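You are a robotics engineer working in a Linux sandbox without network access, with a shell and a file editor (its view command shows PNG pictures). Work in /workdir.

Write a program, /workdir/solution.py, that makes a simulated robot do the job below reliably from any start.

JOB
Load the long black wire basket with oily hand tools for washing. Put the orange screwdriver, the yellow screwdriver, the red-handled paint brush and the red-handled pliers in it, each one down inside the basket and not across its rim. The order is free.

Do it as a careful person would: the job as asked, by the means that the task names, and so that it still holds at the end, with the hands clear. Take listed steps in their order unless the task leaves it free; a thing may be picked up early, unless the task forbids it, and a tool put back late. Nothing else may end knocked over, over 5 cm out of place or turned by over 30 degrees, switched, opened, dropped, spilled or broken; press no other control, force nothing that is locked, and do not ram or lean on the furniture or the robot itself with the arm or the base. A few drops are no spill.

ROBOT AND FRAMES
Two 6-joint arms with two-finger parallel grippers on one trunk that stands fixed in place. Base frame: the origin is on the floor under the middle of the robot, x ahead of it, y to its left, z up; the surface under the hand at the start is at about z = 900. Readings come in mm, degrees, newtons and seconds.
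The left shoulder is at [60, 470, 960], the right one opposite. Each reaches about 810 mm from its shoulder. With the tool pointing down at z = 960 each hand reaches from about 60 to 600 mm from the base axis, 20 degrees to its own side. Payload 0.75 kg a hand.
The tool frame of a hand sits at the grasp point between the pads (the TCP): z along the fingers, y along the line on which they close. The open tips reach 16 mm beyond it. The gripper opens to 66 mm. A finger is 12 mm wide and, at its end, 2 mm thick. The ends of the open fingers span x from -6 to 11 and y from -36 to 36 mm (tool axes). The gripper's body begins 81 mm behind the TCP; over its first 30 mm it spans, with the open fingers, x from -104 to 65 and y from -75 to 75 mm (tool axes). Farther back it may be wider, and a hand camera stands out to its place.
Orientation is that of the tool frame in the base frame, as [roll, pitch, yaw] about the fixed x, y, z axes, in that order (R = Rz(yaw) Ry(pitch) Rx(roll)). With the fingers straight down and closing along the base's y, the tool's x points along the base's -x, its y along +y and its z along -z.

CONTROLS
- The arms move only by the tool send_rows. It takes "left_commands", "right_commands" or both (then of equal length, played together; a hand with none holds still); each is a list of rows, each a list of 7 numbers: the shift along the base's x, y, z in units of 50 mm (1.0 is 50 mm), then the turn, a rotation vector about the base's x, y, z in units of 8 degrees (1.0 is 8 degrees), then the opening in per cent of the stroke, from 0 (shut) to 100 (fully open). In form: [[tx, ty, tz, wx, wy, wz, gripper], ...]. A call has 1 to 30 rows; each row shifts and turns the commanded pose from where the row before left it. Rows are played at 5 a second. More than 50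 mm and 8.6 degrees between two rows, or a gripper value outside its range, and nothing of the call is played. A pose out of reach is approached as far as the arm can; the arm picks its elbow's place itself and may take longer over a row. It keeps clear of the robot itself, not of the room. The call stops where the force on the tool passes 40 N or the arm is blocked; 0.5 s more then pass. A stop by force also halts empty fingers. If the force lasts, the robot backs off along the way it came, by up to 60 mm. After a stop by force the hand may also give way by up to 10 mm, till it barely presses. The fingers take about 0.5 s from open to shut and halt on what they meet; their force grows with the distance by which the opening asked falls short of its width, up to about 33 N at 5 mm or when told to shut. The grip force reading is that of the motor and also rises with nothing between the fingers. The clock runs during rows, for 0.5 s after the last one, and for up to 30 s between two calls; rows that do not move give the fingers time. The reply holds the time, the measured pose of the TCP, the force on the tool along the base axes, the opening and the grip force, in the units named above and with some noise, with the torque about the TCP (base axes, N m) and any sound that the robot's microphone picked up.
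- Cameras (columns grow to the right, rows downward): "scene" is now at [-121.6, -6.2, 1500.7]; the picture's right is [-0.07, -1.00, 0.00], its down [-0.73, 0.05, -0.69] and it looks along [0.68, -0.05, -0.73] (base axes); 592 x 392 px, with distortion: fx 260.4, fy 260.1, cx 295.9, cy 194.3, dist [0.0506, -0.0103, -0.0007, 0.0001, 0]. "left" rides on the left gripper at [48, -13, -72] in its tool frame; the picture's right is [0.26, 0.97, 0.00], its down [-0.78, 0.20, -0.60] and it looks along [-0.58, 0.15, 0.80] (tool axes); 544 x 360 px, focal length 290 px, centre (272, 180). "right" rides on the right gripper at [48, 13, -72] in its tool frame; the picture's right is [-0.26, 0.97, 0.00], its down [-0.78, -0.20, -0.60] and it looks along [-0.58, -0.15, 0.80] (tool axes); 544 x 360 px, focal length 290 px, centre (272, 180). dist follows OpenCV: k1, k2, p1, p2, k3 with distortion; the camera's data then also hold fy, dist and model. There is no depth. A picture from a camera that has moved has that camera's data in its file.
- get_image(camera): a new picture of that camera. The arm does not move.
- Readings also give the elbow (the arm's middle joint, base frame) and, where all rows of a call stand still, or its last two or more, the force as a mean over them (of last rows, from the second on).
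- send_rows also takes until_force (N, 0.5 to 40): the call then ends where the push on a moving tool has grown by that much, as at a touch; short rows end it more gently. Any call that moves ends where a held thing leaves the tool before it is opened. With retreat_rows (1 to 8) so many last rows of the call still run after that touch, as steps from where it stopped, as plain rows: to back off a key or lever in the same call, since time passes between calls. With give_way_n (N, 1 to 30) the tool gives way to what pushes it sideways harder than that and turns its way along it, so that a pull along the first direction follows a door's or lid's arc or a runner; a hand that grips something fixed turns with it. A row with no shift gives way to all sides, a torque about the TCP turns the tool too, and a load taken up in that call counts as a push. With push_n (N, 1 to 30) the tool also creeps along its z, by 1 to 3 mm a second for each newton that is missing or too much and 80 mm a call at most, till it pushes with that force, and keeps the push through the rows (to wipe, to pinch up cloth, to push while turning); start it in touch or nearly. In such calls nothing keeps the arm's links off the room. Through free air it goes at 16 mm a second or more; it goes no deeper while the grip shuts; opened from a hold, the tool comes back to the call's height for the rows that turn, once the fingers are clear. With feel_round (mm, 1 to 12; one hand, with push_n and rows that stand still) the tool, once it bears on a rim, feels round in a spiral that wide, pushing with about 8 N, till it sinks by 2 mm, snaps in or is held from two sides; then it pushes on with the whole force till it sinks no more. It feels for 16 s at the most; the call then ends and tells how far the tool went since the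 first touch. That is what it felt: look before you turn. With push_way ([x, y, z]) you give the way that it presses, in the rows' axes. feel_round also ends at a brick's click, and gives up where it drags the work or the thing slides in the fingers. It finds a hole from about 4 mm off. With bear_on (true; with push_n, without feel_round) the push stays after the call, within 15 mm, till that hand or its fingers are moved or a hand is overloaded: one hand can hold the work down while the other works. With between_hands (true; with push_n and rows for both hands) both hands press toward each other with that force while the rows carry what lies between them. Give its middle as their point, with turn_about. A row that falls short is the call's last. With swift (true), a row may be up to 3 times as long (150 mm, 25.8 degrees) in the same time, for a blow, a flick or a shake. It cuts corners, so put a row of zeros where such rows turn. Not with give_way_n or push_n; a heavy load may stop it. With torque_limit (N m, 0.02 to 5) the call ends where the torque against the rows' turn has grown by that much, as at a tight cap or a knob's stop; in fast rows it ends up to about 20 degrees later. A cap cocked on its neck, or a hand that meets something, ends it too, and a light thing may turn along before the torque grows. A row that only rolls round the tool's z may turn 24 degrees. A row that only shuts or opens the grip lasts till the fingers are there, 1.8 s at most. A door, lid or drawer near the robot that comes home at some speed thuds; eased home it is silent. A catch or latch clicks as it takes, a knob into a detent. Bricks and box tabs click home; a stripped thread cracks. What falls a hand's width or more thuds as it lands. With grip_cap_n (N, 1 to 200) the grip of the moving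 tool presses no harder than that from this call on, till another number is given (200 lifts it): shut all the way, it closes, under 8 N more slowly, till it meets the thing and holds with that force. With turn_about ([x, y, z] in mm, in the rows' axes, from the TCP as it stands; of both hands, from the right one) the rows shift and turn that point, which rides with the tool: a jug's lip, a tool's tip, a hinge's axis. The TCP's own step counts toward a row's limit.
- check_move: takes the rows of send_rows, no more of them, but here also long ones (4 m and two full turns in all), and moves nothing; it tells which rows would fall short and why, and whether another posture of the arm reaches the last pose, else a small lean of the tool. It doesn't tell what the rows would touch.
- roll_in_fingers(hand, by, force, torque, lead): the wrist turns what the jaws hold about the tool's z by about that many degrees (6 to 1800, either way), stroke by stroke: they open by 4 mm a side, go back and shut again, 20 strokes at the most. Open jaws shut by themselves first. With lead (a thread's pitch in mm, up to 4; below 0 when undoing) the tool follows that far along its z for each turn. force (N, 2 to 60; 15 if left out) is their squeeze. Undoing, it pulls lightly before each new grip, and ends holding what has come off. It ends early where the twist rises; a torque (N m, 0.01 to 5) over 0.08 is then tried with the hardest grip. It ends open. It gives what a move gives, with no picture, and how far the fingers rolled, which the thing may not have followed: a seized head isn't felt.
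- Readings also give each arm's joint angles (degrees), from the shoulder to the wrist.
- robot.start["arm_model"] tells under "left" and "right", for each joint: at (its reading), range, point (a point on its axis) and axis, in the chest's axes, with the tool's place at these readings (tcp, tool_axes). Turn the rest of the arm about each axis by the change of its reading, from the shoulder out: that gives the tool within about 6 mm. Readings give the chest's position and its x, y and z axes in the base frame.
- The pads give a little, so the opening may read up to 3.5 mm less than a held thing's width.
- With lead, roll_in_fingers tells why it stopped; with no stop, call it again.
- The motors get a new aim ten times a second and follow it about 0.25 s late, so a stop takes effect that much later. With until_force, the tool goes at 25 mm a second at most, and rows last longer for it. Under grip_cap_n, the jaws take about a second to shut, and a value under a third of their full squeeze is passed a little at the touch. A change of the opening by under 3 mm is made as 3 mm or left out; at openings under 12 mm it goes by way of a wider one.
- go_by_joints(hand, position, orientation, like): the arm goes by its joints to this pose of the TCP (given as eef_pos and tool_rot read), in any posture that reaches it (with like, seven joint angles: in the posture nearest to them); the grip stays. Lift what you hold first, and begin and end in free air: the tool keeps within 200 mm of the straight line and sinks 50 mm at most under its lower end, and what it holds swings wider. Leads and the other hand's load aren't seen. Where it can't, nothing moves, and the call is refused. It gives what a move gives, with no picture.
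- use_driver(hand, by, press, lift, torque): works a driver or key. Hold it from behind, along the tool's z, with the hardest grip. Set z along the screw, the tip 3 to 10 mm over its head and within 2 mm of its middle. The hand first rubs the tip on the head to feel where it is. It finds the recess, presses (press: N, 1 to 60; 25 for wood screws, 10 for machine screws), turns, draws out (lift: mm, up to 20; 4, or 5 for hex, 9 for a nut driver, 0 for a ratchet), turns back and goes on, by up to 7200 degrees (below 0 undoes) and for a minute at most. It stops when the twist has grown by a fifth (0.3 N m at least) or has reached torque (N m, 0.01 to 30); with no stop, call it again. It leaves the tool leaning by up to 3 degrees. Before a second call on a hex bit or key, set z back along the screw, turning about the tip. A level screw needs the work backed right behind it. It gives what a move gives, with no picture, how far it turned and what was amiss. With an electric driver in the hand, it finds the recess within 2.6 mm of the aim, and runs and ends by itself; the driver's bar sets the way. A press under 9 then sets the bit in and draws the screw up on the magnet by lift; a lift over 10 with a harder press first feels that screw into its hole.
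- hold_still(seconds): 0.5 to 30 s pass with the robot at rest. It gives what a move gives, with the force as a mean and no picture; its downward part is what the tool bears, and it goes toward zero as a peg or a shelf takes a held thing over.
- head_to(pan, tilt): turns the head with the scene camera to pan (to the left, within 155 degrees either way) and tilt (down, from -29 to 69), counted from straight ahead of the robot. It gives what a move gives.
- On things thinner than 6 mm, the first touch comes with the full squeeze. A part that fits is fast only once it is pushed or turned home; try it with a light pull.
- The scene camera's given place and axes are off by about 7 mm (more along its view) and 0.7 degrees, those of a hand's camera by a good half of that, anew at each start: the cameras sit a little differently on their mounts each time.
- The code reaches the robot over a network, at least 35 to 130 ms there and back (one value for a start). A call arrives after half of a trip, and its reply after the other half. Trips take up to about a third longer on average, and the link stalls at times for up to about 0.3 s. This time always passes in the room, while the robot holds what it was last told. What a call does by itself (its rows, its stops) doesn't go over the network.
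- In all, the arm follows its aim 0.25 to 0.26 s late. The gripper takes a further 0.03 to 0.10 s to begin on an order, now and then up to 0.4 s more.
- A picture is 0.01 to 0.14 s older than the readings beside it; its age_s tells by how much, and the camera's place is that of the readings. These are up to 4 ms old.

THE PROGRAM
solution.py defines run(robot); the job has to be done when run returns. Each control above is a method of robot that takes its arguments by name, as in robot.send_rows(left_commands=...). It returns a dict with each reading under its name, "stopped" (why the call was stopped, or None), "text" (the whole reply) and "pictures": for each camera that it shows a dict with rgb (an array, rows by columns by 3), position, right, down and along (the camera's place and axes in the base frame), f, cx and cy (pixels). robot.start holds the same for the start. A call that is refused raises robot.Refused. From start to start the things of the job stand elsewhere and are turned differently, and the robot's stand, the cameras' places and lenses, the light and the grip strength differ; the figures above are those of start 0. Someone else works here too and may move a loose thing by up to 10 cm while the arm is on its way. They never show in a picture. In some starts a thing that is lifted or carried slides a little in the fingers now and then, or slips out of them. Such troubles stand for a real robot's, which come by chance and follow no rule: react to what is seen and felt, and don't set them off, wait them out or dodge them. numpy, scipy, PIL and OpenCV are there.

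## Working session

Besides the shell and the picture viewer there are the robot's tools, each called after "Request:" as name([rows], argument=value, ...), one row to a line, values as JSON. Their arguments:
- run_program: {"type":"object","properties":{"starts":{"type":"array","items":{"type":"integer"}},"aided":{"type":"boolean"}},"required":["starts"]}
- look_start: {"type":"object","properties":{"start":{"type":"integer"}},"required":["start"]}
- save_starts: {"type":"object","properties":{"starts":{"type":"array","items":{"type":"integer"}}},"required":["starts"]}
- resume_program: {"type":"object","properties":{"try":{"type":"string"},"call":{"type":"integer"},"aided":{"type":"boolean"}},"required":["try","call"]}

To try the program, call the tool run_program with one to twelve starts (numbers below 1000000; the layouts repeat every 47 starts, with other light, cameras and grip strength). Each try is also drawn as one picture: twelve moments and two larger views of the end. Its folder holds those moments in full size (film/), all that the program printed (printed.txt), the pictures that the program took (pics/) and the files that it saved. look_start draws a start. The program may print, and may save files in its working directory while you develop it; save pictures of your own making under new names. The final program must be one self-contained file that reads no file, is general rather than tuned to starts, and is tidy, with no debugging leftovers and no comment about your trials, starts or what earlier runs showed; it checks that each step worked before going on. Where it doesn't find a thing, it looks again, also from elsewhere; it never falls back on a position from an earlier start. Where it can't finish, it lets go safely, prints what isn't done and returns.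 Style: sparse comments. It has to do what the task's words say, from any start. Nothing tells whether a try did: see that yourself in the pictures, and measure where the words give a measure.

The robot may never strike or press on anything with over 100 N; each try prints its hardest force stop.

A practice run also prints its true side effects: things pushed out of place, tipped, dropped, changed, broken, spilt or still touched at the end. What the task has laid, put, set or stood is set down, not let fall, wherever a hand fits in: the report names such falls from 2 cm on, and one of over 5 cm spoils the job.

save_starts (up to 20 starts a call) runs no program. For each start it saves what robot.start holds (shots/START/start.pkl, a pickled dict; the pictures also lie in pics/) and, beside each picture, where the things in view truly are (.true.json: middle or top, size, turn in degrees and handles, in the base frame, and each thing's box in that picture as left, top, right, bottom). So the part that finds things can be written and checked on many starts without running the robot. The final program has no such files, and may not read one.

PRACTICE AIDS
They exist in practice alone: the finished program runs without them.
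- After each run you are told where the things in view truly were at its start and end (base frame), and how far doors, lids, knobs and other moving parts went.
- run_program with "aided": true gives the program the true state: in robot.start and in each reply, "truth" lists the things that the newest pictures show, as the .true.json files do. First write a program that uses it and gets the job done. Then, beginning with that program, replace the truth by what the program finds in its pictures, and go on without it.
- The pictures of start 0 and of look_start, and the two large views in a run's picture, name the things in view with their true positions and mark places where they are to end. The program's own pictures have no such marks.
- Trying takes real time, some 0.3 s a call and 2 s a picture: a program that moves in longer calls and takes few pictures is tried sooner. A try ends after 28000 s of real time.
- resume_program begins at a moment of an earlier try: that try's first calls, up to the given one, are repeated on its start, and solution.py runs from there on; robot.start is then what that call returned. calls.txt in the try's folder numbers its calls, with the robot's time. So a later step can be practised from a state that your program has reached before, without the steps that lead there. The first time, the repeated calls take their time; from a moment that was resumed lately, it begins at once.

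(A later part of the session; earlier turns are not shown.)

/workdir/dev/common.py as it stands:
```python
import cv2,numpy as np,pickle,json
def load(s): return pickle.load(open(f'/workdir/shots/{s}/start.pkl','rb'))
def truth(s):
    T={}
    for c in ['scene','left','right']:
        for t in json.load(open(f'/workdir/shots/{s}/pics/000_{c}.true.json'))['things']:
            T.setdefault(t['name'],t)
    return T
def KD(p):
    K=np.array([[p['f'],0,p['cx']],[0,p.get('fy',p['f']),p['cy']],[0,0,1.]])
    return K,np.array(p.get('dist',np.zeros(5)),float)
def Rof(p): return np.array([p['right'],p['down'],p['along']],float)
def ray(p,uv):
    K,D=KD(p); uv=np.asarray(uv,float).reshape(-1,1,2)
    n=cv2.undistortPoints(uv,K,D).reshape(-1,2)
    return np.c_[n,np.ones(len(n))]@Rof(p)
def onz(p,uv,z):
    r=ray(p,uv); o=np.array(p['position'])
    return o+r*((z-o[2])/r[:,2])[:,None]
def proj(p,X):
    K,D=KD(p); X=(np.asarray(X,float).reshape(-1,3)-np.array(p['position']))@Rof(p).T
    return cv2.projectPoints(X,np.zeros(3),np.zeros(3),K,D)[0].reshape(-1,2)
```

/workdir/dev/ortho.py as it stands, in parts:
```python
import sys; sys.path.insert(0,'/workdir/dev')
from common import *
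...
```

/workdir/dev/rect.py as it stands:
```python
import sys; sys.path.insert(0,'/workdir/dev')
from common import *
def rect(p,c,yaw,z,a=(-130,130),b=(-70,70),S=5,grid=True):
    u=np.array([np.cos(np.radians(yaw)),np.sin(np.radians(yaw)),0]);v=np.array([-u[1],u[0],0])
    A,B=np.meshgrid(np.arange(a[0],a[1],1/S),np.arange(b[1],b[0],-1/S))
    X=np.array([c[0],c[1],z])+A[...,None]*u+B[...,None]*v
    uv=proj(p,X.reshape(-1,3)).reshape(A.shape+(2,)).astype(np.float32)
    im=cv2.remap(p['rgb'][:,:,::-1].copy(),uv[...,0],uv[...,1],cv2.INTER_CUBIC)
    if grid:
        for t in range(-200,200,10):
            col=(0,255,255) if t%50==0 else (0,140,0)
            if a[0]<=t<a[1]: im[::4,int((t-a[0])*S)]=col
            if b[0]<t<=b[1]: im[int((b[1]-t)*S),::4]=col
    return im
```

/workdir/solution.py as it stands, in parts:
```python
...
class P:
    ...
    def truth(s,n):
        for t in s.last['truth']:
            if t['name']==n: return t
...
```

View /workdir/pics/z.png

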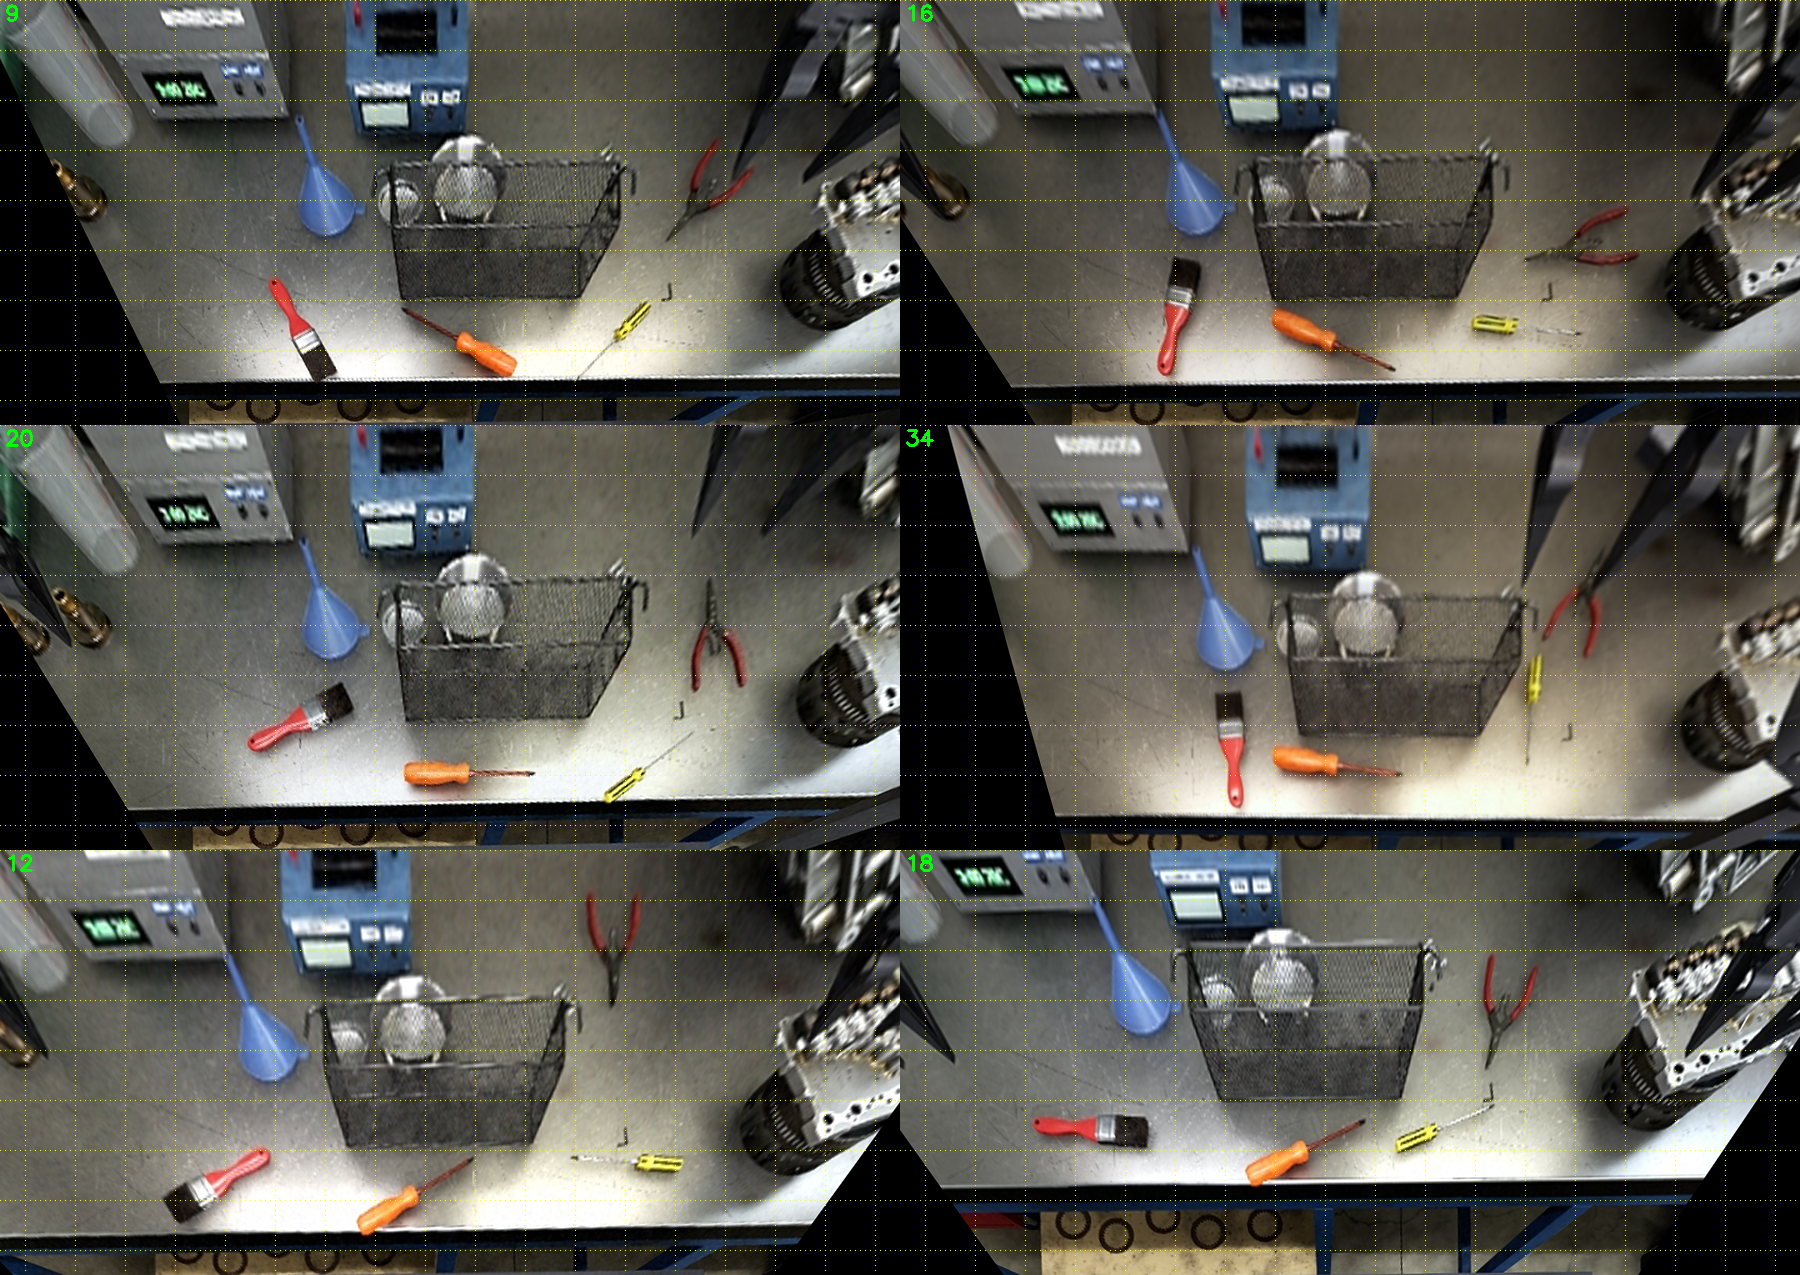

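```bash
cd /workdir; mkdir -p src; cat > src/10_base.py <<'E'
"""Loads two screwdrivers, a paint brush and a pair of pliers into the wire basket."""
import itertools
from dataclasses import dataclass, replace

import cv2
import numpy as np
from scipy.spatial.transform import Rotation

# Lengths are in mm, angles in degrees, places in the base frame.
BENCH = 900.
SIDE = {'left': 1, 'right': -1}
UP = np.array([0., 0., 1.])
DOWN = np.diag([-1., 1., -1.])


def rotation(vector):
    return Rotation.from_rotvec(np.radians(vector)).as_matrix()


def turn_between(a, b):
    return np.degrees(Rotation.from_matrix(b @ a.T).as_rotvec())


def rot_y(angle):
    c, s = np.cos(np.radians(angle)), np.sin(np.radians(angle))
    return np.array([[c, 0, s], [0, 1, 0], [-s, 0, c]])


def rot_z(angle):
    c, s = np.cos(np.radians(angle)), np.sin(np.radians(angle))
    return np.array([[c, -s, 0], [s, c, 0], [0, 0, 1]])


def wrap(angle):
    return (angle + 180) % 360 - 180


def length(vector):
    return float(np.linalg.norm(vector))


class Trouble(Exception):
    """A step did not work out."""

E
cat > src/20_arm.py <<'E'

# ---------------------------------------------------------------- arms

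UPPER_ARM, FOREARM, WRIST_TO_TCP, CRANK = 305.9, 300., 199.7, 11.31
JOINT_RANGE = np.array([[-100, -70, 2, -120, 12, -165], [100, 68, 170, 120, 122, 165]])


def shoulder(hand):
    return np.array([60., 470. * SIDE[hand], 960.])


def stretch(hand, p, R):
    return length(p - R[:, 2] * WRIST_TO_TCP - shoulder(hand))


def forward(hand, q):
    s = -SIDE[hand]
    fore = rot_z(s * q[0]) @ rot_y(q[1] + q[2])
    R = fore @ rot_z(s * q[3]) @ rot_y(q[4]) @ rot_z(s * q[5])
    elbow = shoulder(hand) + rot_z(s * q[0]) @ rot_y(q[1] + CRANK)[:, 2] * UPPER_ARM
    return elbow + fore[:, 2] * FOREARM + R[:, 2] * WRIST_TO_TCP, R


def inverse(hand, p, R):
    s = -SIDE[hand]
    d = p - R[:, 2] * WRIST_TO_TCP - shoulder(hand)
    bend = np.arccos(np.clip((d @ d - UPPER_ARM ** 2 - FOREARM ** 2) / (2 * UPPER_ARM * FOREARM), -1, 1))
    rise = np.arctan2(np.hypot(d[0], d[1]), d[2]) - np.arctan2(FOREARM * np.sin(bend), UPPER_ARM + FOREARM * np.cos(bend))
    heading, rise, bend = np.degrees([np.arctan2(d[1], d[0]), rise, bend])
    M = (rot_z(heading) @ rot_y(rise + bend)).T @ R
    wrist = np.degrees([s * np.arctan2(M[1, 2], M[0, 2]), np.arccos(np.clip(M[2, 2], -1, 1)), s * np.arctan2(M[2, 1], -M[2, 0])])
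    return np.array([s * heading, rise - CRANK, bend + CRANK, *wrist])


def reachable(hand, p, R, limit=592):
    if stretch(hand, p, R) > limit:
        return False
    q = inverse(hand, p, R)
    return bool(np.all(q > JOINT_RANGE[0]) and np.all(q < JOINT_RANGE[1]))


def line(a, b, step, turn=6.):
    (p0, R0), (p1, R1) = a, b
    w = turn_between(R0, R1)
    n = max(1, int(np.ceil(max(length(p1 - p0) / step, length(w) / turn))))
    return [(p0 + (p1 - p0) * k / n, rotation(w * k / n) @ R0) for k in range(1, n + 1)]


class Arm:
    """One arm, commanded ahead of its target by the lag that friction leaves in each joint."""

    def __init__(self, robot, hand):
        self.robot, self.hand = robot, hand
        self.lag = np.array([[-.4, 0., -.26, .2, -.2, -.3], [.05, 1.7, 1., .6, .35, .15]])  # turning forward, backward
        self.grip = 100.
        self.read(robot.start)
        self.command = self.pose

    def read(self, reply):
        get = lambda name: reply[f'{self.hand}_{name}']
        self.p = np.array(get('eef_pos'), float)
        self.R = Rotation.from_euler('xyz', get('tool_rot'), degrees=True).as_matrix()
        self.pose = self.p, self.R
        self.q = inverse(self.hand, *self.pose)
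        self.opening, self.force = get('opening'), np.array(get('ft_force'), float)

    def send(self, poses, **options):
        rows = []
        for pose in poses:
            for p, R in line(self.command, pose, 48, 8.3):
                shift, turn = p - self.command[0], turn_between(self.command[1], R)
                rows.append([*map(float, shift / 50), *map(float, turn / 8), self.grip])
                self.command = p, R
        for i in range(0, len(rows), 30):
            reply = self.robot.send_rows(**{f'{self.hand}_commands': rows[i:i + 30]}, **options)
            self.read(reply)
            if reply['stopped']:
                self.command = self.pose
                raise Trouble(reply['stopped'])

    def follow(self, path, learn=True, keen=6.):
        q, start = self.q, self.q
        lag = q - inverse(self.hand, *self.command)
        run = np.zeros(6)
        poses = []
        for pose in path:
            step = inverse(self.hand, *pose) - q
            q = q + step
            lag = np.clip(lag - keen * step, *self.lag)
            run = np.where(run * step > 0, run + step, step)
            poses.append(forward(self.hand, q - lag))
        self.send(poses)
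        if learn:
            lag = self.q - inverse(self.hand, *self.command)
            moved = (np.abs(run) > 1) | ((self.q - start) * np.sign(run) > .15)
            ahead = np.where(moved & (run > 0), lag, np.minimum(self.lag[0], lag))
            behind = np.where(moved & (run < 0), lag, np.maximum(self.lag[1], lag))
            self.lag = np.array([np.minimum(ahead, behind - .1), behind]).clip(-4, 4)

    def move(self, p, R=None, step=30., within=None):
        target = np.array(p, float), self.R if R is None else R
        self.follow(line(self.pose, target, step))
        for _ in range(3 if within else 0):
            if length(self.p - target[0]) < within:
                break
            self.follow([target], keen=12.)

    def swing(self, p, R):
        """Moves through free air by turning each joint evenly."""
        goal = inverse(self.hand, p, R)
        coarse = [forward(self.hand, self.q + (goal - self.q) * t) for t in np.linspace(0, 1, 21)]
        need = max(max(length(b[0] - a[0]) / 36, length(turn_between(a[1], b[1])) / 7) for a, b in zip(coarse, coarse[1:]))
        t = np.linspace(0, 1, int(need * 26) + 3)[1:]
        self.follow([forward(self.hand, self.q + (goal - self.q) * s) for s in t - np.sin(2 * np.pi * t) / 22])

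    def set_opening(self, opening, force=200):
        self.grip = float(np.clip(opening / .66, 0, 100))
        self.send([self.command] * 2, grip_cap_n=force)

    def touch_down(self, p, R, lowest):
        """Lowers the hand from p in small steps until it stops sinking."""
        stalled = 0
        for z in np.arange(p[2] - 3, lowest, -3):
            before = self.p[2]
            self.follow([(np.array([p[0], p[1], z]), R)], learn=False)
            stalled = stalled + 1 if before - self.p[2] < 1.2 else 0
            if stalled >= 2 and self.p[2] - z > 4.5:
                self.follow([self.pose], learn=False)
                return
        raise Trouble('the bench was not felt')

E
cat > dev/devlib.py <<'E'

import pickle
LOG=[]
_send=Arm.send
def _logsend(self,poses,**o):
    try: _send(self,poses,**o)
    finally: LOG.append(('send',self.hand,self.command,self.pose,self.opening,self.force,self.lag.copy()))
Arm.send=_logsend
_read=Arm.read
TRUTH={}
def _readt(self,r):
    _read(self,r); self.t=r['t']
    for t in r.get('truth',[]): TRUTH[t['name']]=t
Arm.read=_readt
def shot(arm,tag,cam=None):
    r=arm.robot.get_image(camera=cam or arm.hand)
    for t in r.get('truth',[]): TRUTH[t['name']]=t
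    LOG.append(('pic',tag,arm.hand,arm.pose,arm.opening,r['pictures'][cam or arm.hand],dict(TRUTH)))
def dump(): pickle.dump(LOG,open('log.pkl','wb'))
def heading(a): return rot_z(a)[:,0]
def pliers_truth():
    t=TRUTH['ring pliers']; yaw=t['yaw']-75
    return np.array(t['centre'])+rot_z(t['yaw'])@np.array([-2.1,41.2,0]),yaw
E
cat > dev/e_collect.py <<'E'
def run(robot):
    arms={h:Arm(robot,h) for h in SIDE}
    rng=np.random.default_rng(int(abs(robot.start['head pan, tilt'][0]*10+robot.start['head pan, tilt'][1]*100)))
    for name,h,back in(('paint brush','left',60),('orange screwdriver','left',25),('yellow screwdriver','right',45),('ring pliers','right',-15)):
        A=arms[h]; t=TRUTH[name]; c=np.array(t['centre']); yaw=t['yaw']
        if name=='ring pliers': c,yaw=pliers_truth()
        g=c-heading(yaw)*back
        if name=='orange screwdriver' and not reachable(h,g*[1,1,0]+[0,0,1070],DOWN,585): h='right'; A=arms[h]
        for k in range(400):
            psi=yaw+rng.choice([0,180])+rng.normal()*3; tilt=rng.uniform(-1,1)*min(35,5+k); lean=rng.uniform(-1,1)*min(25,k/4)
            R=rot_z(psi)@rotation([lean,0,0])@rot_y(tilt)@DOWN
            far=np.array([g[0],g[1],1070])-R[:,2]*[1,1,0]*120+R[:,0]*[1,1,0]*rng.uniform(40,90)
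            near=np.array([g[0],g[1],916])-R[:,2]*40
            if reachable(h,far,R,585) and reachable(h,near,R,585): break
        else: print('skip',name); continue
        A.grip=100.
        A.swing(far,R); shot(A,(name,'far'))
        if name!='orange screwdriver':
            A.move(near,R,within=1.5); print(name,(A.p-near).round(1)); A.set_opening(rng.uniform(35,66)); shot(A,(name,'near'))
            A.set_opening(66); A.move(far,R)
        A.swing(np.array([300,470*SIDE[h],1160.]),DOWN)
    dump()
E
cat > mk.sh <<'E'
#!/bin/bash
cd /workdir; cat "$@" > solution.py
E
chmod +x mk.sh; ./mk.sh src/10_base.py src/20_arm.py dev/devlib.py dev/e_collect.py; python3 -c "
import numpy as np
exec(open('/workdir/solution.py').read())
import sys; sys.path.insert(0,'dev'); import common
for s in (0,1,2,3,4,10,13):
    TRUTH.update(common.truth(s)); print(pliers_truth(),TRUTH['pliers handle']['pivot'])
"
```

```text
(array([ 558.04684972, -445.96885122,  906.        ]), 19.0) [558.0, -446.0, 904.0]
(array([ 578.80424063, -394.78391373,  906.        ]), -96.0) [579.0, -395.0, 904.0]
(array([ 580.76628717, -356.01962002,  906.        ]), 46.0) [580.0, -356.0, 904.0]
(array([ 500.74737595, -515.69178889,  906.        ]), 30.0) [501.0, -515.0, 904.0]
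(array([ 620.57218105, -457.63905844,  906.        ]), 86.0) [621.0, -458.0, 904.0]
(array([ 685.94835874, -452.1097353 ,  906.        ]), -229.0) [686.0, -452.0, 904.0]
(array([ 578.67164946, -513.68583942,  906.        ]), -152.0) [579.0, -514.0, 904.0]
```

Request:
run_program(starts=[0,2,5,12,16,20,27,34], aided=true)

```text
start 0: the program ran to its end; ended at 56 s after 32 calls; force stops 0; side effects: none; picture: runs/010_start0/film.png
truly, at the start (base frame, mm): orange screwdriver middle [261.0, 33.0, 920.0], turned 96.0 degrees; mesh basket top [445.0, -80.0, 905.0], turned -90.0 degrees; yellow screwdriver middle [323.0, -393.0, 913.0], turned -100.0 degrees; paint brush middle [426.0, 271.0, 908.0], turned 91.0 degrees; ring pliers middle [599.0, -441.0, 906.0], turned 94.0 degrees; hex key middle [404.0, -434.0, 902.0], turned -175.0 degrees; shift solenoid middle [472.0, -660.0, 1011.0], turned -158.0 degrees; shift solenoid middle [486.0, -692.0, 1011.0], turned -158.0 degrees; shift solenoid middle [496.0, -720.0, 1011.0], turned -158.0 degrees; shift solenoid middle [506.0, -751.0, 1011.0], turned -158.0 degrees; valve body middle [454.0, -775.0, 1010.0], turned -158.0 degrees; clutch drum middle [421.0, -759.0, 940.0], turned -90.0 degrees; pliers handle middle [609.0, -393.0, 906.0], turned to -0.0 degrees (shut 0.0, open 24.0); shift solenoid middle [518.0, -782.0, 1011.0], turned -158.0 degrees; funnel middle [580.0, 240.0, 962.0], turned -90.0 degrees; spacer sleeve middle [609.0, -323.0, 903.0], turned -90.0 degrees
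truly, at the end (base frame, mm): orange screwdriver middle [261.0, 33.0, 920.0], turned 96.0 degrees; mesh basket top [445.0, -80.0, 905.0], turned -90.0 degrees; yellow screwdriver middle [323.0, -393.0, 913.0], turned -100.0 degrees; paint brush middle [426.0, 271.0, 908.0], turned 91.0 degrees; ring pliers middle [599.0, -441.0, 906.0], turned 94.0 degrees; hex key middle [404.0, -434.0, 902.0], turned -175.0 degrees; shift solenoid middle [472.0, -660.0, 1011.0], turned -158.0 degrees; shift solenoid middle [486.0, -692.0, 1011.0], turned -158.0 degrees; shift solenoid middle [496.0, -720.0, 1011.0], turned -158.0 degrees; shift solenoid middle [506.0, -751.0, 1011.0], turned -158.0 degrees; valve body middle [454.0, -775.0, 1010.0], turned -158.0 degrees; clutch drum middle [421.0, -759.0, 940.0], turned -90.0 degrees; shift solenoid middle [518.0, -782.0, 1011.0], turned -158.0 degrees; pliers handle middle [609.0, -393.0, 906.0], turned to -0.0 degrees (shut 0.0, open 24.0); funnel middle [580.0, 240.0, 962.0], turned -90.0 degrees; spacer sleeve middle [609.0, -323.0, 903.0], turned -90.0 degrees
truly, parts that move: pliers handle turns from 0 (shut) to 24 (open) degrees: -0 at the start, -0 to -0 on the way, -0 at the end; bath heat key slides from 0 (shut) to 2 (open) mm: -0 at the start, -0 to -0 on the way, -0 at the end; bath start key slides from 0 (shut) to 2 (open) mm: -0 at the start, -0 to -0 on the way, -0 at the end; test key slides from 0 (shut) to 2 (open) mm: -0 at the start, -0 to -0 on the way, -0 at the end
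paint brush [0.2 0.6 0.6]
yellow screwdriver [-0.4  0.1 -0.4]
ring pliers [ 0.2 -0.2 -1.8]

start 2: the program ran to its end; ended at 51 s after 33 calls; force stops 0; side effects: none; picture: runs/010_start2/film.png
truly, at the start (base frame, mm): orange screwdriver middle [375.0, 94.0, 920.0], turned 97.0 degrees; mesh basket top [495.0, 70.0, 905.0], turned -90.0 degrees; yellow screwdriver middle [329.0, -279.0, 913.0], turned 98.0 degrees; paint brush middle [409.0, 354.0, 908.0], turned 4.0 degrees; ring pliers middle [615.0, -333.0, 906.0], turned 121.0 degrees; shift solenoid middle [522.0, -510.0, 1011.0], turned -158.0 degrees; shift solenoid middle [536.0, -542.0, 1011.0], turned -158.0 degrees; shift solenoid middle [546.0, -570.0, 1011.0], turned -158.0 degrees; valve body middle [504.0, -625.0, 1010.0], turned -158.0 degrees; clutch drum middle [471.0, -609.0, 940.0], turned -90.0 degrees; shift solenoid middle [556.0, -601.0, 1011.0], turned -158.0 degrees; shift solenoid middle [568.0, -632.0, 1011.0], turned -158.0 degrees; shift solenoid middle [586.0, -688.0, 1011.0], turned -158.0 degrees; funnel middle [630.0, 390.0, 962.0], turned -90.0 degrees; pliers handle middle [601.0, -285.0, 906.0], turned to -0.0 degrees (shut 0.0, open 24.0)
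truly, at the end (base frame, mm): orange screwdriver middle [375.0, 94.0, 920.0], turned 97.0 degrees; mesh basket top [495.0, 70.0, 905.0], turned -90.0 degrees; yellow screwdriver middle [329.0, -279.0, 913.0], turned 98.0 degrees; paint brush middle [409.0, 354.0, 908.0], turned 4.0 degrees; ring pliers middle [615.0, -333.0, 906.0], turned 121.0 degrees; shift solenoid middle [522.0, -510.0, 1011.0], turned -158.0 degrees; shift solenoid middle [536.0, -542.0, 1011.0], turned -158.0 degrees; shift solenoid middle [546.0, -570.0, 1011.0], turned -158.0 degrees; valve body middle [504.0, -625.0, 1010.0], turned -158.0 degrees; clutch drum middle [471.0, -609.0, 940.0], turned -90.0 degrees; shift solenoid middle [556.0, -601.0, 1011.0], turned -158.0 degrees; shift solenoid middle [568.0, -632.0, 1011.0], turned -158.0 degrees; shift solenoid middle [586.0, -688.0, 1011.0], turned -158.0 degrees; funnel middle [630.0, 390.0, 962.0], turned -90.0 degrees; pliers handle middle [601.0, -285.0, 906.0], turned to -0.0 degrees (shut 0.0, open 24.0)
truly, parts that move: pliers handle turns from 0 (shut) to 24 (open) degrees: -0 at the start, -0 to -0 on the way, -0 at the end
paint brush [-0.3 -0.8 -1.8]
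yellow screwdriver [-0.3 -0.3  0.4]
ring pliers [1.  0.4 0. ]

start 5: the program ran to its end; ended at 59 s after 33 calls; force stops 0; side effects: none; picture: runs/010_start5/film.png
truly, at the start (base frame, mm): orange screwdriver middle [349.0, -16.0, 920.0], turned 86.0 degrees; yellow screwdriver middle [295.0, -335.0, 913.0], turned -56.0 degrees; paint brush middle [290.0, 251.0, 908.0], turned 96.0 degrees; ring pliers middle [551.0, -470.0, 906.0], turned -2.0 degrees; hex key middle [404.0, -484.0, 902.0], turned -175.0 degrees; shift solenoid middle [472.0, -710.0, 1011.0], turned -158.0 degrees; shift solenoid middle [486.0, -742.0, 1011.0], turned -158.0 degrees; shift solenoid middle [496.0, -770.0, 1011.0], turned -158.0 degrees; pliers handle middle [598.0, -485.0, 906.0], turned to -0.0 degrees (shut 0.0, open 24.0); spacer sleeve middle [609.0, -373.0, 903.0], turned -90.0 degrees; shift solenoid middle [506.0, -801.0, 1011.0], turned -158.0 degrees; clutch drum middle [421.0, -809.0, 940.0], turned -90.0 degrees; valve body middle [454.0, -825.0, 1010.0], turned -158.0 degrees; pump hub bush middle [600.0, 690.0, 945.0], slid to 0.0 (shut 0.0, open 15.0); valve body bolt middle [651.0, -390.0, 904.0], turned 131.0 degrees; shift solenoid middle [518.0, -832.0, 1011.0], turned -158.0 degrees
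truly, at the end (base frame, mm): orange screwdriver middle [349.0, -16.0, 920.0], turned 86.0 degrees; yellow screwdriver middle [295.0, -335.0, 913.0], turned -56.0 degrees; paint brush middle [290.0, 251.0, 908.0], turned 96.0 degrees; ring pliers middle [551.0, -470.0, 906.0], turned -2.0 degrees; hex key middle [404.0, -484.0, 902.0], turned -175.0 degrees; shift solenoid middle [472.0, -710.0, 1011.0], turned -158.0 degrees; shift solenoid middle [486.0, -742.0, 1011.0], turned -158.0 degrees; shift solenoid middle [496.0, -770.0, 1011.0], turned -158.0 degrees; pliers handle middle [598.0, -485.0, 906.0], turned to -0.0 degrees (shut 0.0, open 24.0); shift solenoid middle [506.0, -801.0, 1011.0], turned -158.0 degrees; valve body middle [454.0, -825.0, 1010.0], turned -158.0 degrees; clutch drum middle [421.0, -809.0, 940.0], turned -90.0 degrees; pump hub bush middle [600.0, 690.0, 945.0], slid to 0.0 (shut 0.0, open 15.0); valve body bolt middle [651.0, -390.0, 904.0], turned 131.0 degrees; shift solenoid middle [518.0, -832.0, 1011.0], turned -158.0 degrees
truly, parts that move: pliers handle turns from 0 (shut) to 24 (open) degrees: -0 at the start, -0 to -0 on the way, -0 at the end; pump hub bush slides from 0 (shut) to 15 (open) mm: 0 at the start, 0 to 0 on the way, 0 at the end; test key slides from 0 (shut) to 2 (open) mm: -0 at the start, -0 to -0 on the way, -0 at the end; tester on key slides from 0 (shut) to 2 (open) mm: -0 at the start, -0 to -0 on the way, -0 at the end
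paint brush [-1.1  0.7  0.6]
yellow screwdriver [-0.9  0.2 -0.4]
ring pliers [-1.7 -6.3 -2.2]

start 12: the program ran to its end; ended at 54 s after 33 calls; force stops 0; side effects: none; picture: runs/010_start12/film.png
truly, at the start (base frame, mm): orange screwdriver middle [292.0, 17.0, 920.0], turned -60.0 degrees; yellow screwdriver middle [351.0, -386.0, 913.0], turned 85.0 degrees; paint brush middle [325.0, 400.0, 908.0], turned 120.0 degrees; ring pliers middle [762.0, -379.0, 906.0], turned 73.0 degrees; shift solenoid middle [472.0, -610.0, 1011.0], turned -158.0 degrees; hex key middle [404.0, -384.0, 902.0], turned -175.0 degrees; shift solenoid middle [486.0, -642.0, 1011.0], turned -158.0 degrees; shift solenoid middle [496.0, -670.0, 1011.0], turned -158.0 degrees; valve body middle [454.0, -725.0, 1010.0], turned -158.0 degrees; shift solenoid middle [506.0, -701.0, 1011.0], turned -158.0 degrees; clutch drum middle [421.0, -709.0, 940.0], turned -90.0 degrees; shift solenoid middle [518.0, -732.0, 1011.0], turned -158.0 degrees; funnel middle [580.0, 290.0, 962.0], turned -90.0 degrees
truly, at the end (base frame, mm): orange screwdriver middle [292.0, 17.0, 920.0], turned -60.0 degrees; mesh basket top [445.0, -30.0, 905.0], turned -90.0 degrees; yellow screwdriver middle [351.0, -386.0, 913.0], turned 85.0 degrees; paint brush middle [325.0, 400.0, 908.0], turned 120.0 degrees; ring pliers middle [762.0, -379.0, 906.0], turned 73.0 degrees; shift solenoid middle [472.0, -610.0, 1011.0], turned -158.0 degrees; hex key middle [404.0, -384.0, 902.0], turned -175.0 degrees; shift solenoid middle [486.0, -642.0, 1011.0], turned -158.0 degrees; shift solenoid middle [496.0, -670.0, 1011.0], turned -158.0 degrees; valve body middle [454.0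, -725.0, 1010.0], turned -158.0 degrees; shift solenoid middle [506.0, -701.0, 1011.0], turned -158.0 degrees; clutch drum middle [421.0, -709.0, 940.0], turned -90.0 degrees; shift solenoid middle [518.0, -732.0, 1011.0], turned -158.0 degrees; funnel middle [580.0, 290.0, 962.0], turned -90.0 degrees; shift solenoid middle [536.0, -788.0, 1011.0], turned -158.0 degrees
truly, parts that move: pliers handle turns from 0 (shut) to 24 (open) degrees: -0 at the start, -0 to -0 on the way, -0 at the end
paint brush [0.8 0.6 0.7]
yellow screwdriver [ 0.6 -0.5  2.6]
ring pliers [0.9 1.1 0.1]

start 16: the program ran to its end; ended at 62 s after 33 calls; force stops 0; side effects: none; picture: runs/010_start16/film.png
truly, at the start (base frame, mm): orange screwdriver middle [299.0, -21.0, 920.0], turned -114.0 degrees; mesh basket top [445.0, -80.0, 905.0], turned -90.0 degrees; yellow screwdriver middle [328.0, -391.0, 913.0], turned -97.0 degrees; paint brush middle [360.0, 288.0, 908.0], turned -13.0 degrees; ring pliers middle [477.0, -502.0, 906.0], turned -4.0 degrees; hex key middle [404.0, -434.0, 902.0], turned -175.0 degrees; shift solenoid middle [472.0, -660.0, 1011.0], turned -158.0 degrees; shift solenoid middle [486.0, -692.0, 1011.0], turned -158.0 degrees; pliers handle middle [524.0, -518.0, 906.0], turned to -0.0 degrees (shut 0.0, open 24.0); shift solenoid middle [496.0, -720.0, 1011.0], turned -158.0 degrees; valve body middle [454.0, -775.0, 1010.0], turned -158.0 degrees; clutch drum middle [421.0, -759.0, 940.0], turned -90.0 degrees; shift solenoid middle [518.0, -782.0, 1011.0], turned -158.0 degrees; funnel middle [580.0, 240.0, 962.0], turned -90.0 degrees; spacer sleeve middle [609.0, -323.0, 903.0], turned -90.0 degrees
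truly, at the end (base frame, mm): orange screwdriver middle [299.0, -21.0, 920.0], turned -114.0 degrees; mesh basket top [445.0, -80.0, 905.0], turned -90.0 degrees; yellow screwdriver middle [328.0, -391.0, 913.0], turned -97.0 degrees; paint brush middle [360.0, 288.0, 908.0], turned -13.0 degrees; ring pliers middle [477.0, -502.0, 906.0], turned -4.0 degrees; hex key middle [404.0, -434.0, 902.0], turned -175.0 degrees; shift solenoid middle [472.0, -660.0, 1011.0], turned -158.0 degrees; shift solenoid middle [486.0, -692.0, 1011.0], turned -158.0 degrees; pliers handle middle [524.0, -518.0, 906.0], turned to -0.0 degrees (shut 0.0, open 24.0); shift solenoid middle [496.0, -720.0, 1011.0], turned -158.0 degrees; shift solenoid middle [506.0, -751.0, 1011.0], turned -158.0 degrees; valve body middle [454.0, -775.0, 1010.0], turned -158.0 degrees; clutch drum middle [421.0, -759.0, 940.0], turned -90.0 degrees; shift solenoid middle [518.0, -782.0, 1011.0], turned -158.0 degrees; spacer sleeve middle [609.0, -323.0, 903.0], turned -90.0 degrees; funnel middle [580.0, 240.0, 962.0], turned -90.0 degrees
truly, parts that move: pliers handle turns from 0 (shut) to 24 (open) degrees: -0 at the start, -0 to -0 on the way, -0 at the end
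paint brush [-0.6  0.5 -1. ]
yellow screwdriver [-1.4  0.5 -1.1]
ring pliers [-0.3 -0.7  1.2]

start 20: the program ran to its end; ended at 62 s after 36 calls; force stops 0; side effects: none; picture: runs/010_start20/film.png
truly, at the start (base frame, mm): orange screwdriver middle [281.0, -73.0, 920.0], turned -91.0 degrees; yellow screwdriver middle [293.0, -424.0, 913.0], turned -53.0 degrees; paint brush middle [397.0, 263.0, 908.0], turned -65.0 degrees; ring pliers middle [540.0, -539.0, 906.0], turned -102.0 degrees; mesh basket middle [445.0, -130.0, 972.0], turned -90.0 degrees; hex key middle [404.0, -484.0, 902.0], turned -175.0 degrees; pump hub bush middle [600.0, 690.0, 945.0], slid to 0.0 (shut 0.0, open 15.0); pump hub middle [600.0, 690.0, 920.0], turned -90.0 degrees
truly, at the end (base frame, mm): orange screwdriver middle [281.0, -73.0, 920.0], turned -91.0 degrees; yellow screwdriver middle [293.0, -424.0, 913.0], turned -53.0 degrees; paint brush middle [397.0, 263.0, 908.0], turned -65.0 degrees; ring pliers middle [540.0, -539.0, 906.0], turned -102.0 degrees; hex key middle [404.0, -484.0, 902.0], turned -175.0 degrees; shift solenoid middle [472.0, -710.0, 1011.0], turned -158.0 degrees; pliers handle middle [518.0, -584.0, 906.0], turned to -0.0 degrees (shut 0.0, open 24.0); valve body middle [454.0, -825.0, 1010.0], turned -158.0 degrees; mesh basket middle [445.0, -130.0, 972.0], turned -90.0 degrees; clutch drum middle [421.0, -809.0, 940.0], turned -90.0 degrees; pump hub bush middle [600.0, 690.0, 945.0], slid to 0.0 (shut 0.0, open 15.0); pump hub middle [600.0, 690.0, 920.0], turned -90.0 degrees
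truly, parts that move: pump hub bush slides from 0 (shut) to 15 (open) mm: 0 at the start, 0 to 0 on the way, 0 at the end; bath heat key slides from 0 (shut) to 2 (open) mm: -0 at the start, -0 to -0 on the way, -0 at the end; bath start key slides from 0 (shut) to 2 (open) mm: -0 at the start, -0 to -0 on the way, -0 at the end; pliers handle turns from 0 (shut) to 24 (open) degrees: -0 at the start, -0 to -0 on the way, -0 at the end
paint brush [0.1 0.7 0.8]
yellow screwdriver [-0.8 -1.   0.6]
ring pliers [1.3 0.1 0.4]

start 27: the program ran to its end; ended at 62 s after 34 calls; force stops 0; side effects: none; picture: runs/010_start27/film.png
truly, at the start (base frame, mm): orange screwdriver middle [333.0, 46.0, 920.0], turned -86.0 degrees; mesh basket top [472.0, -46.0, 905.0], turned -89.0 degrees; yellow screwdriver middle [307.0, -452.0, 913.0], turned -89.0 degrees; paint brush middle [367.0, 252.0, 908.0], turned 179.0 degrees; ring pliers middle [600.0, -461.0, 906.0], turned 87.0 degrees; hex key middle [454.0, -434.0, 902.0], turned -175.0 degrees; shift solenoid middle [522.0, -660.0, 1011.0], turned -158.0 degrees; shift solenoid middle [536.0, -692.0, 1011.0], turned -158.0 degrees; shift solenoid middle [546.0, -720.0, 1011.0], turned -158.0 degrees; clutch drum middle [471.0, -759.0, 940.0], turned -90.0 degrees; pliers handle middle [616.0, -414.0, 906.0], turned to -0.0 degrees (shut 0.0, open 24.0); valve body middle [504.0, -775.0, 1010.0], turned -158.0 degrees; shift solenoid middle [556.0, -751.0, 1011.0], turned -158.0 degrees; shift solenoid middle [568.0, -782.0, 1011.0], turned -158.0 degrees
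truly, at the end (base frame, mm): orange screwdriver middle [333.0, 46.0, 920.0], turned -86.0 degrees; mesh basket top [472.0, -46.0, 905.0], turned -89.0 degrees; yellow screwdriver middle [307.0, -452.0, 913.0], turned -89.0 degrees; paint brush middle [367.0, 252.0, 908.0], turned 179.0 degrees; ring pliers middle [600.0, -461.0, 906.0], turned 87.0 degrees; hex key middle [454.0, -434.0, 902.0], turned -175.0 degrees; shift solenoid middle [522.0, -660.0, 1011.0], turned -158.0 degrees; shift solenoid middle [536.0, -692.0, 1011.0], turned -158.0 degrees; shift solenoid middle [546.0, -720.0, 1011.0], turned -158.0 degrees; clutch drum middle [471.0, -759.0, 940.0], turned -90.0 degrees; valve body middle [504.0, -775.0, 1010.0], turned -158.0 degrees; shift solenoid middle [556.0, -751.0, 1011.0], turned -158.0 degrees; pliers handle middle [616.0, -414.0, 906.0], turned to -0.0 degrees (shut 0.0, open 24.0); shift solenoid middle [568.0, -782.0, 1011.0], turned -158.0 degrees
truly, parts that move: pliers handle turns from 0 (shut) to 24 (open) degrees: -0 at the start, -0 to -0 on the way, -0 at the end; bath heat key slides from 0 (shut) to 2 (open) mm: -0 at the start, -0 to -0 on the way, -0 at the end; bath start key slides from 0 (shut) to 2 (open) mm: -0 at the start, -0 to -0 on the way, -0 at the end; tester on key slides from 0 (shut) to 2 (open) mm: -0 at the start, -0 to -0 on the way, -0 at the end
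paint brush [-0.3 -0.5 -0.8]
yellow screwdriver [ 0.2 -0.1 -1. ]
ring pliers [-0.7 -1.2 -2.5]

start 34: the program ran to its end; ended at 70 s after 38 calls; force stops 0; side effects: none; picture: runs/010_start34/film.png
truly, at the start (base frame, mm): orange screwdriver middle [324.0, -28.0, 920.0], turned -98.0 degrees; mesh basket top [445.0, -130.0, 905.0], turned -90.0 degrees; yellow screwdriver middle [436.0, -409.0, 913.0], turned 175.0 degrees; paint brush middle [361.0, 182.0, 908.0], turned 4.0 degrees; ring pliers middle [667.0, -502.0, 906.0], turned -128.0 degrees; mesh basket middle [445.0, -130.0, 972.0], turned -90.0 degrees; pump hub bush middle [600.0, 690.0, 945.0], slid to 0.0 (shut 0.0, open 15.0); pump hub middle [600.0, 690.0, 920.0], turned -90.0 degrees; funnel middle [580.0, 190.0, 962.0], turned -90.0 degrees
truly, at the end (base frame, mm): orange screwdriver middle [324.0, -28.0, 920.0], turned -98.0 degrees; yellow screwdriver middle [355.0, -361.0, 913.0], turned 168.0 degrees; paint brush middle [361.0, 182.0, 908.0], turned 4.0 degrees; ring pliers middle [667.0, -502.0, 906.0], turned -128.0 degrees; hex key middle [404.0, -484.0, 902.0], turned -175.0 degrees; shift solenoid middle [472.0, -710.0, 1011.0], turned -158.0 degrees; shift solenoid middle [486.0, -742.0, 1011.0], turned -158.0 degrees; shift solenoid middle [496.0, -770.0, 1011.0], turned -158.0 degrees; shift solenoid middle [506.0, -801.0, 1011.0], turned -158.0 degrees; pliers handle middle [627.0, -531.0, 906.0], turned to -0.0 degrees (shut 0.0, open 24.0); valve body middle [454.0, -825.0, 1010.0], turned -158.0 degrees; clutch drum middle [421.0, -809.0, 940.0], turned -90.0 degrees; mesh basket middle [445.0, -130.0, 972.0], turned -90.0 degrees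; valve body bolt middle [651.0, -391.0, 904.0], turned 131.0 degrees
truly, parts that move: pump hub bush slides from 0 (shut) to 15 (open) mm: 0 at the start, 0 to 0 on the way, 0 at the end; bath heat key slides from 0 (shut) to 2 (open) mm: -0 at the start, -0 to -0 on the way, -0 at the end; bath start key slides from 0 (shut) to 2 (open) mm: -0 at the start, -0 to -0 on the way, -0 at the end; tester on key slides from 0 (shut) to 2 (open) mm: -0 at the start, -0 to -0 on the way, -0 at the end; test key slides from 0 (shut) to 2 (open) mm: -0 at the start, -0 to -0 on the way, -0 at the end; pliers handle turns from 0 (shut) to 24 (open) degrees: -0 at the start, -0 to -0 on the way, -0 at the end
paint brush [-1.2  0.1 -0.9]
yellow screwdriver [0.4 0.4 2. ]
ring pliers [ 0.5  0.9 -1. ]
```

```bash
cd /workdir; cat > dev/data.py <<'E'
import pickle,glob,numpy as np,cv2
def pics(run):
    for f in sorted(glob.glob(f'/workdir/runs/{run}_*/log.pkl')):
        s=int(f.split('start')[1].split('/')[0])
        for e in pickle.load(open(f,'rb')):
            if e[0]=='pic': yield (s,)+e[1:]
def sheet(ims,n=4,name='z'):
    ims=list(ims)
    while len(ims)%n: ims.append(ims[0]*0)
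    cv2.imwrite(f'/workdir/pics/{name}.png',np.vstack([np.hstack(ims[i:i+n]) for i in range(0,len(ims),n)]))
E
python3 - <<'E'
import sys; sys.path.insert(0,'/workdir/dev')
from data import *
ims=[]
for s,tag,h,pose,op,pic,T in pics('010'):
    if tag[1]=='far':
        im=cv2.resize(pic['rgb'][:,:,::-1],(340,225),interpolation=cv2.INTER_AREA); cv2.putText(im,str(s),(3,15),0,.5,(0,255,0),2); ims.append(im)
sheet(ims[:30],5)
E
```

```text
(no output)
```

View /workdir/pics/z.png

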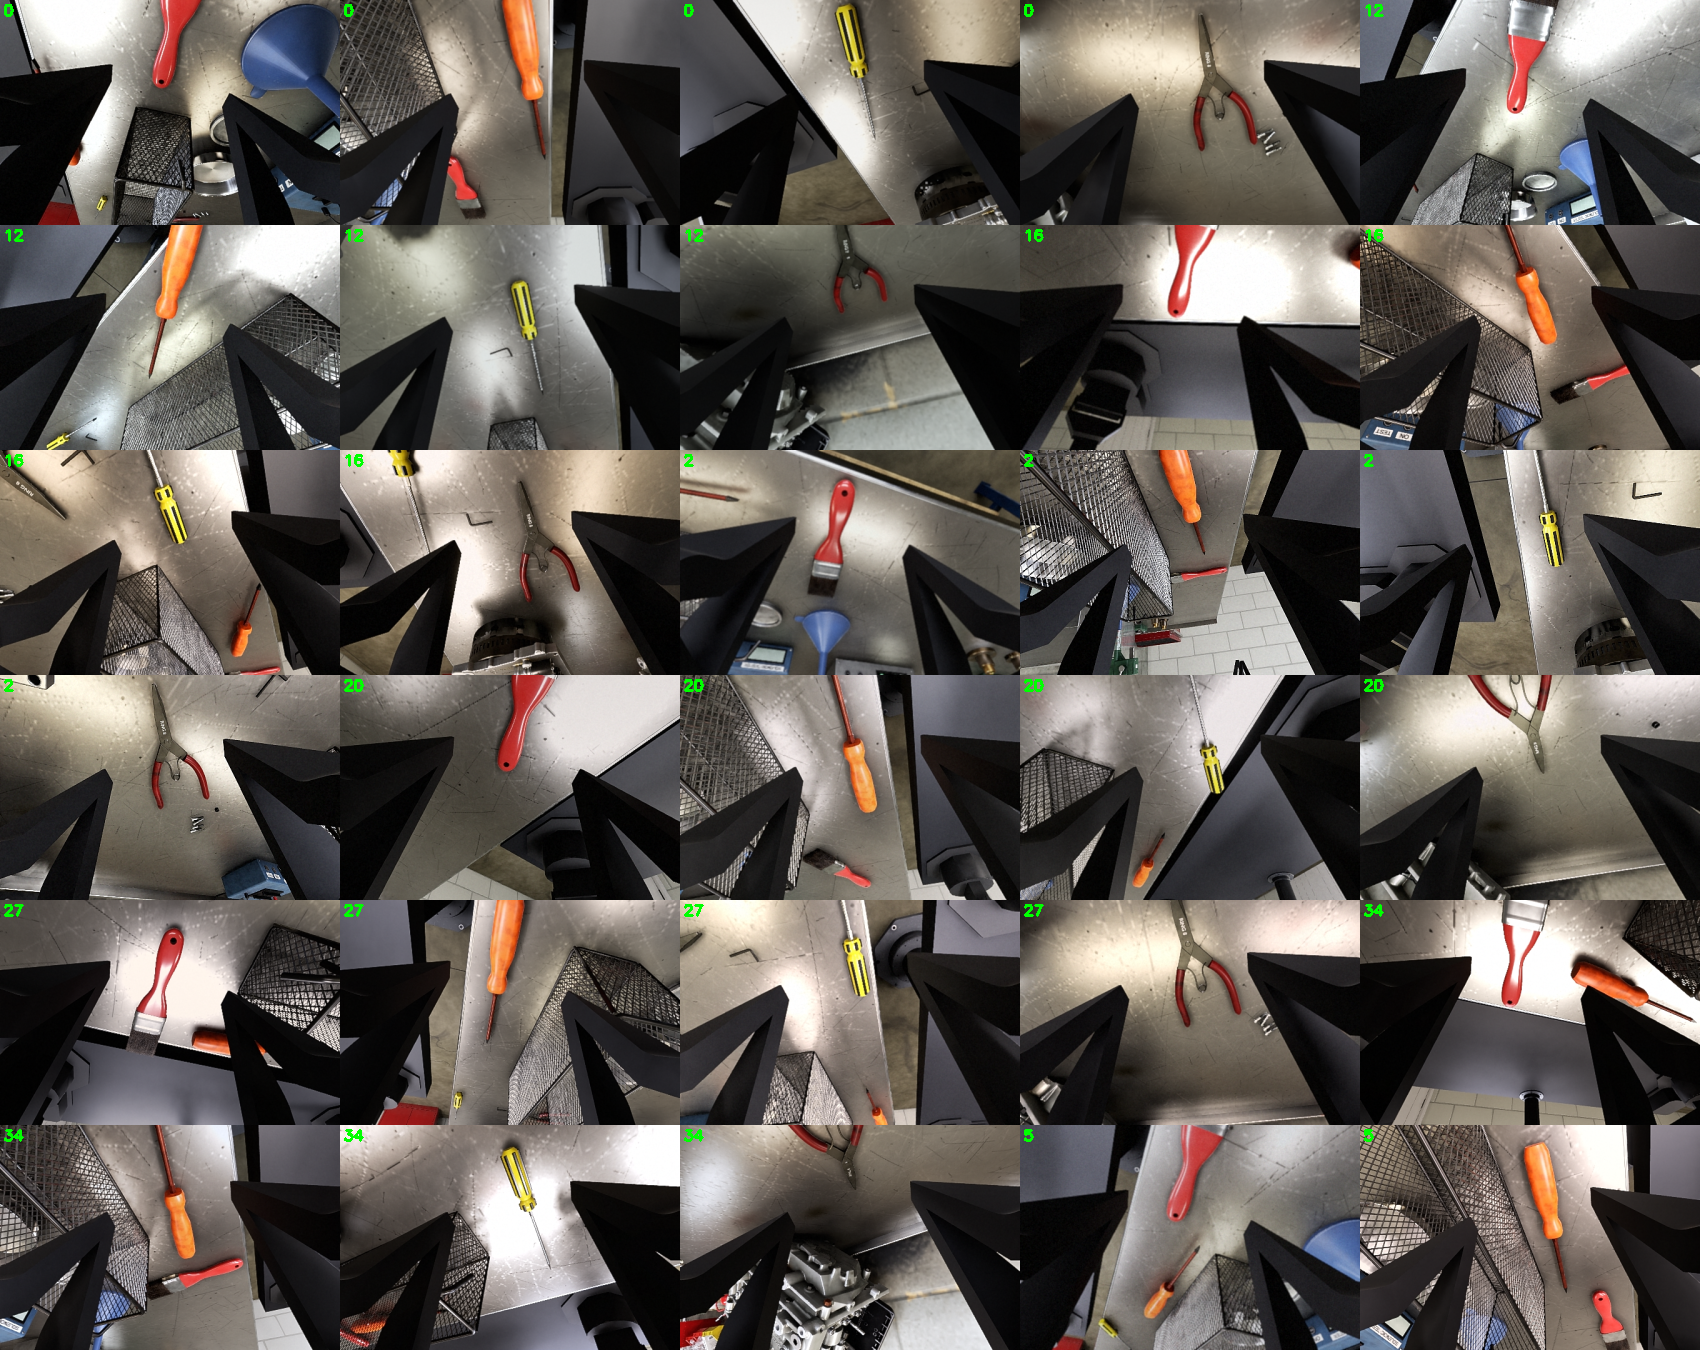

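```bash
cd /workdir; python3 - <<'E'
import sys; sys.path.insert(0,'/workdir/dev')
from data import *
from rect import rect
Z={'paint brush':910,'orange screwdriver':917,'yellow screwdriver':911}
want={'paint brush':(2,27,12),'orange screwdriver':(5,20,16),'yellow screwdriver':(12,34,0)}
out={n:[] for n in Z}
for s,tag,h,pose,op,pic,T in pics('010'):
    n=tag[0]
    if n in Z and s in want[n] and tag[1]=='far':
        t=T[n]; im=rect(pic,t['centre'],t['yaw'],Z[n],a=(-150,150),b=(-40,40),S=3); cv2.putText(im,str(s),(3,15),0,.5,(0,255,0),2); out[n].append(im)
sheet(sum(out.values(),[]),2)
E
```

```text
(no output)
```

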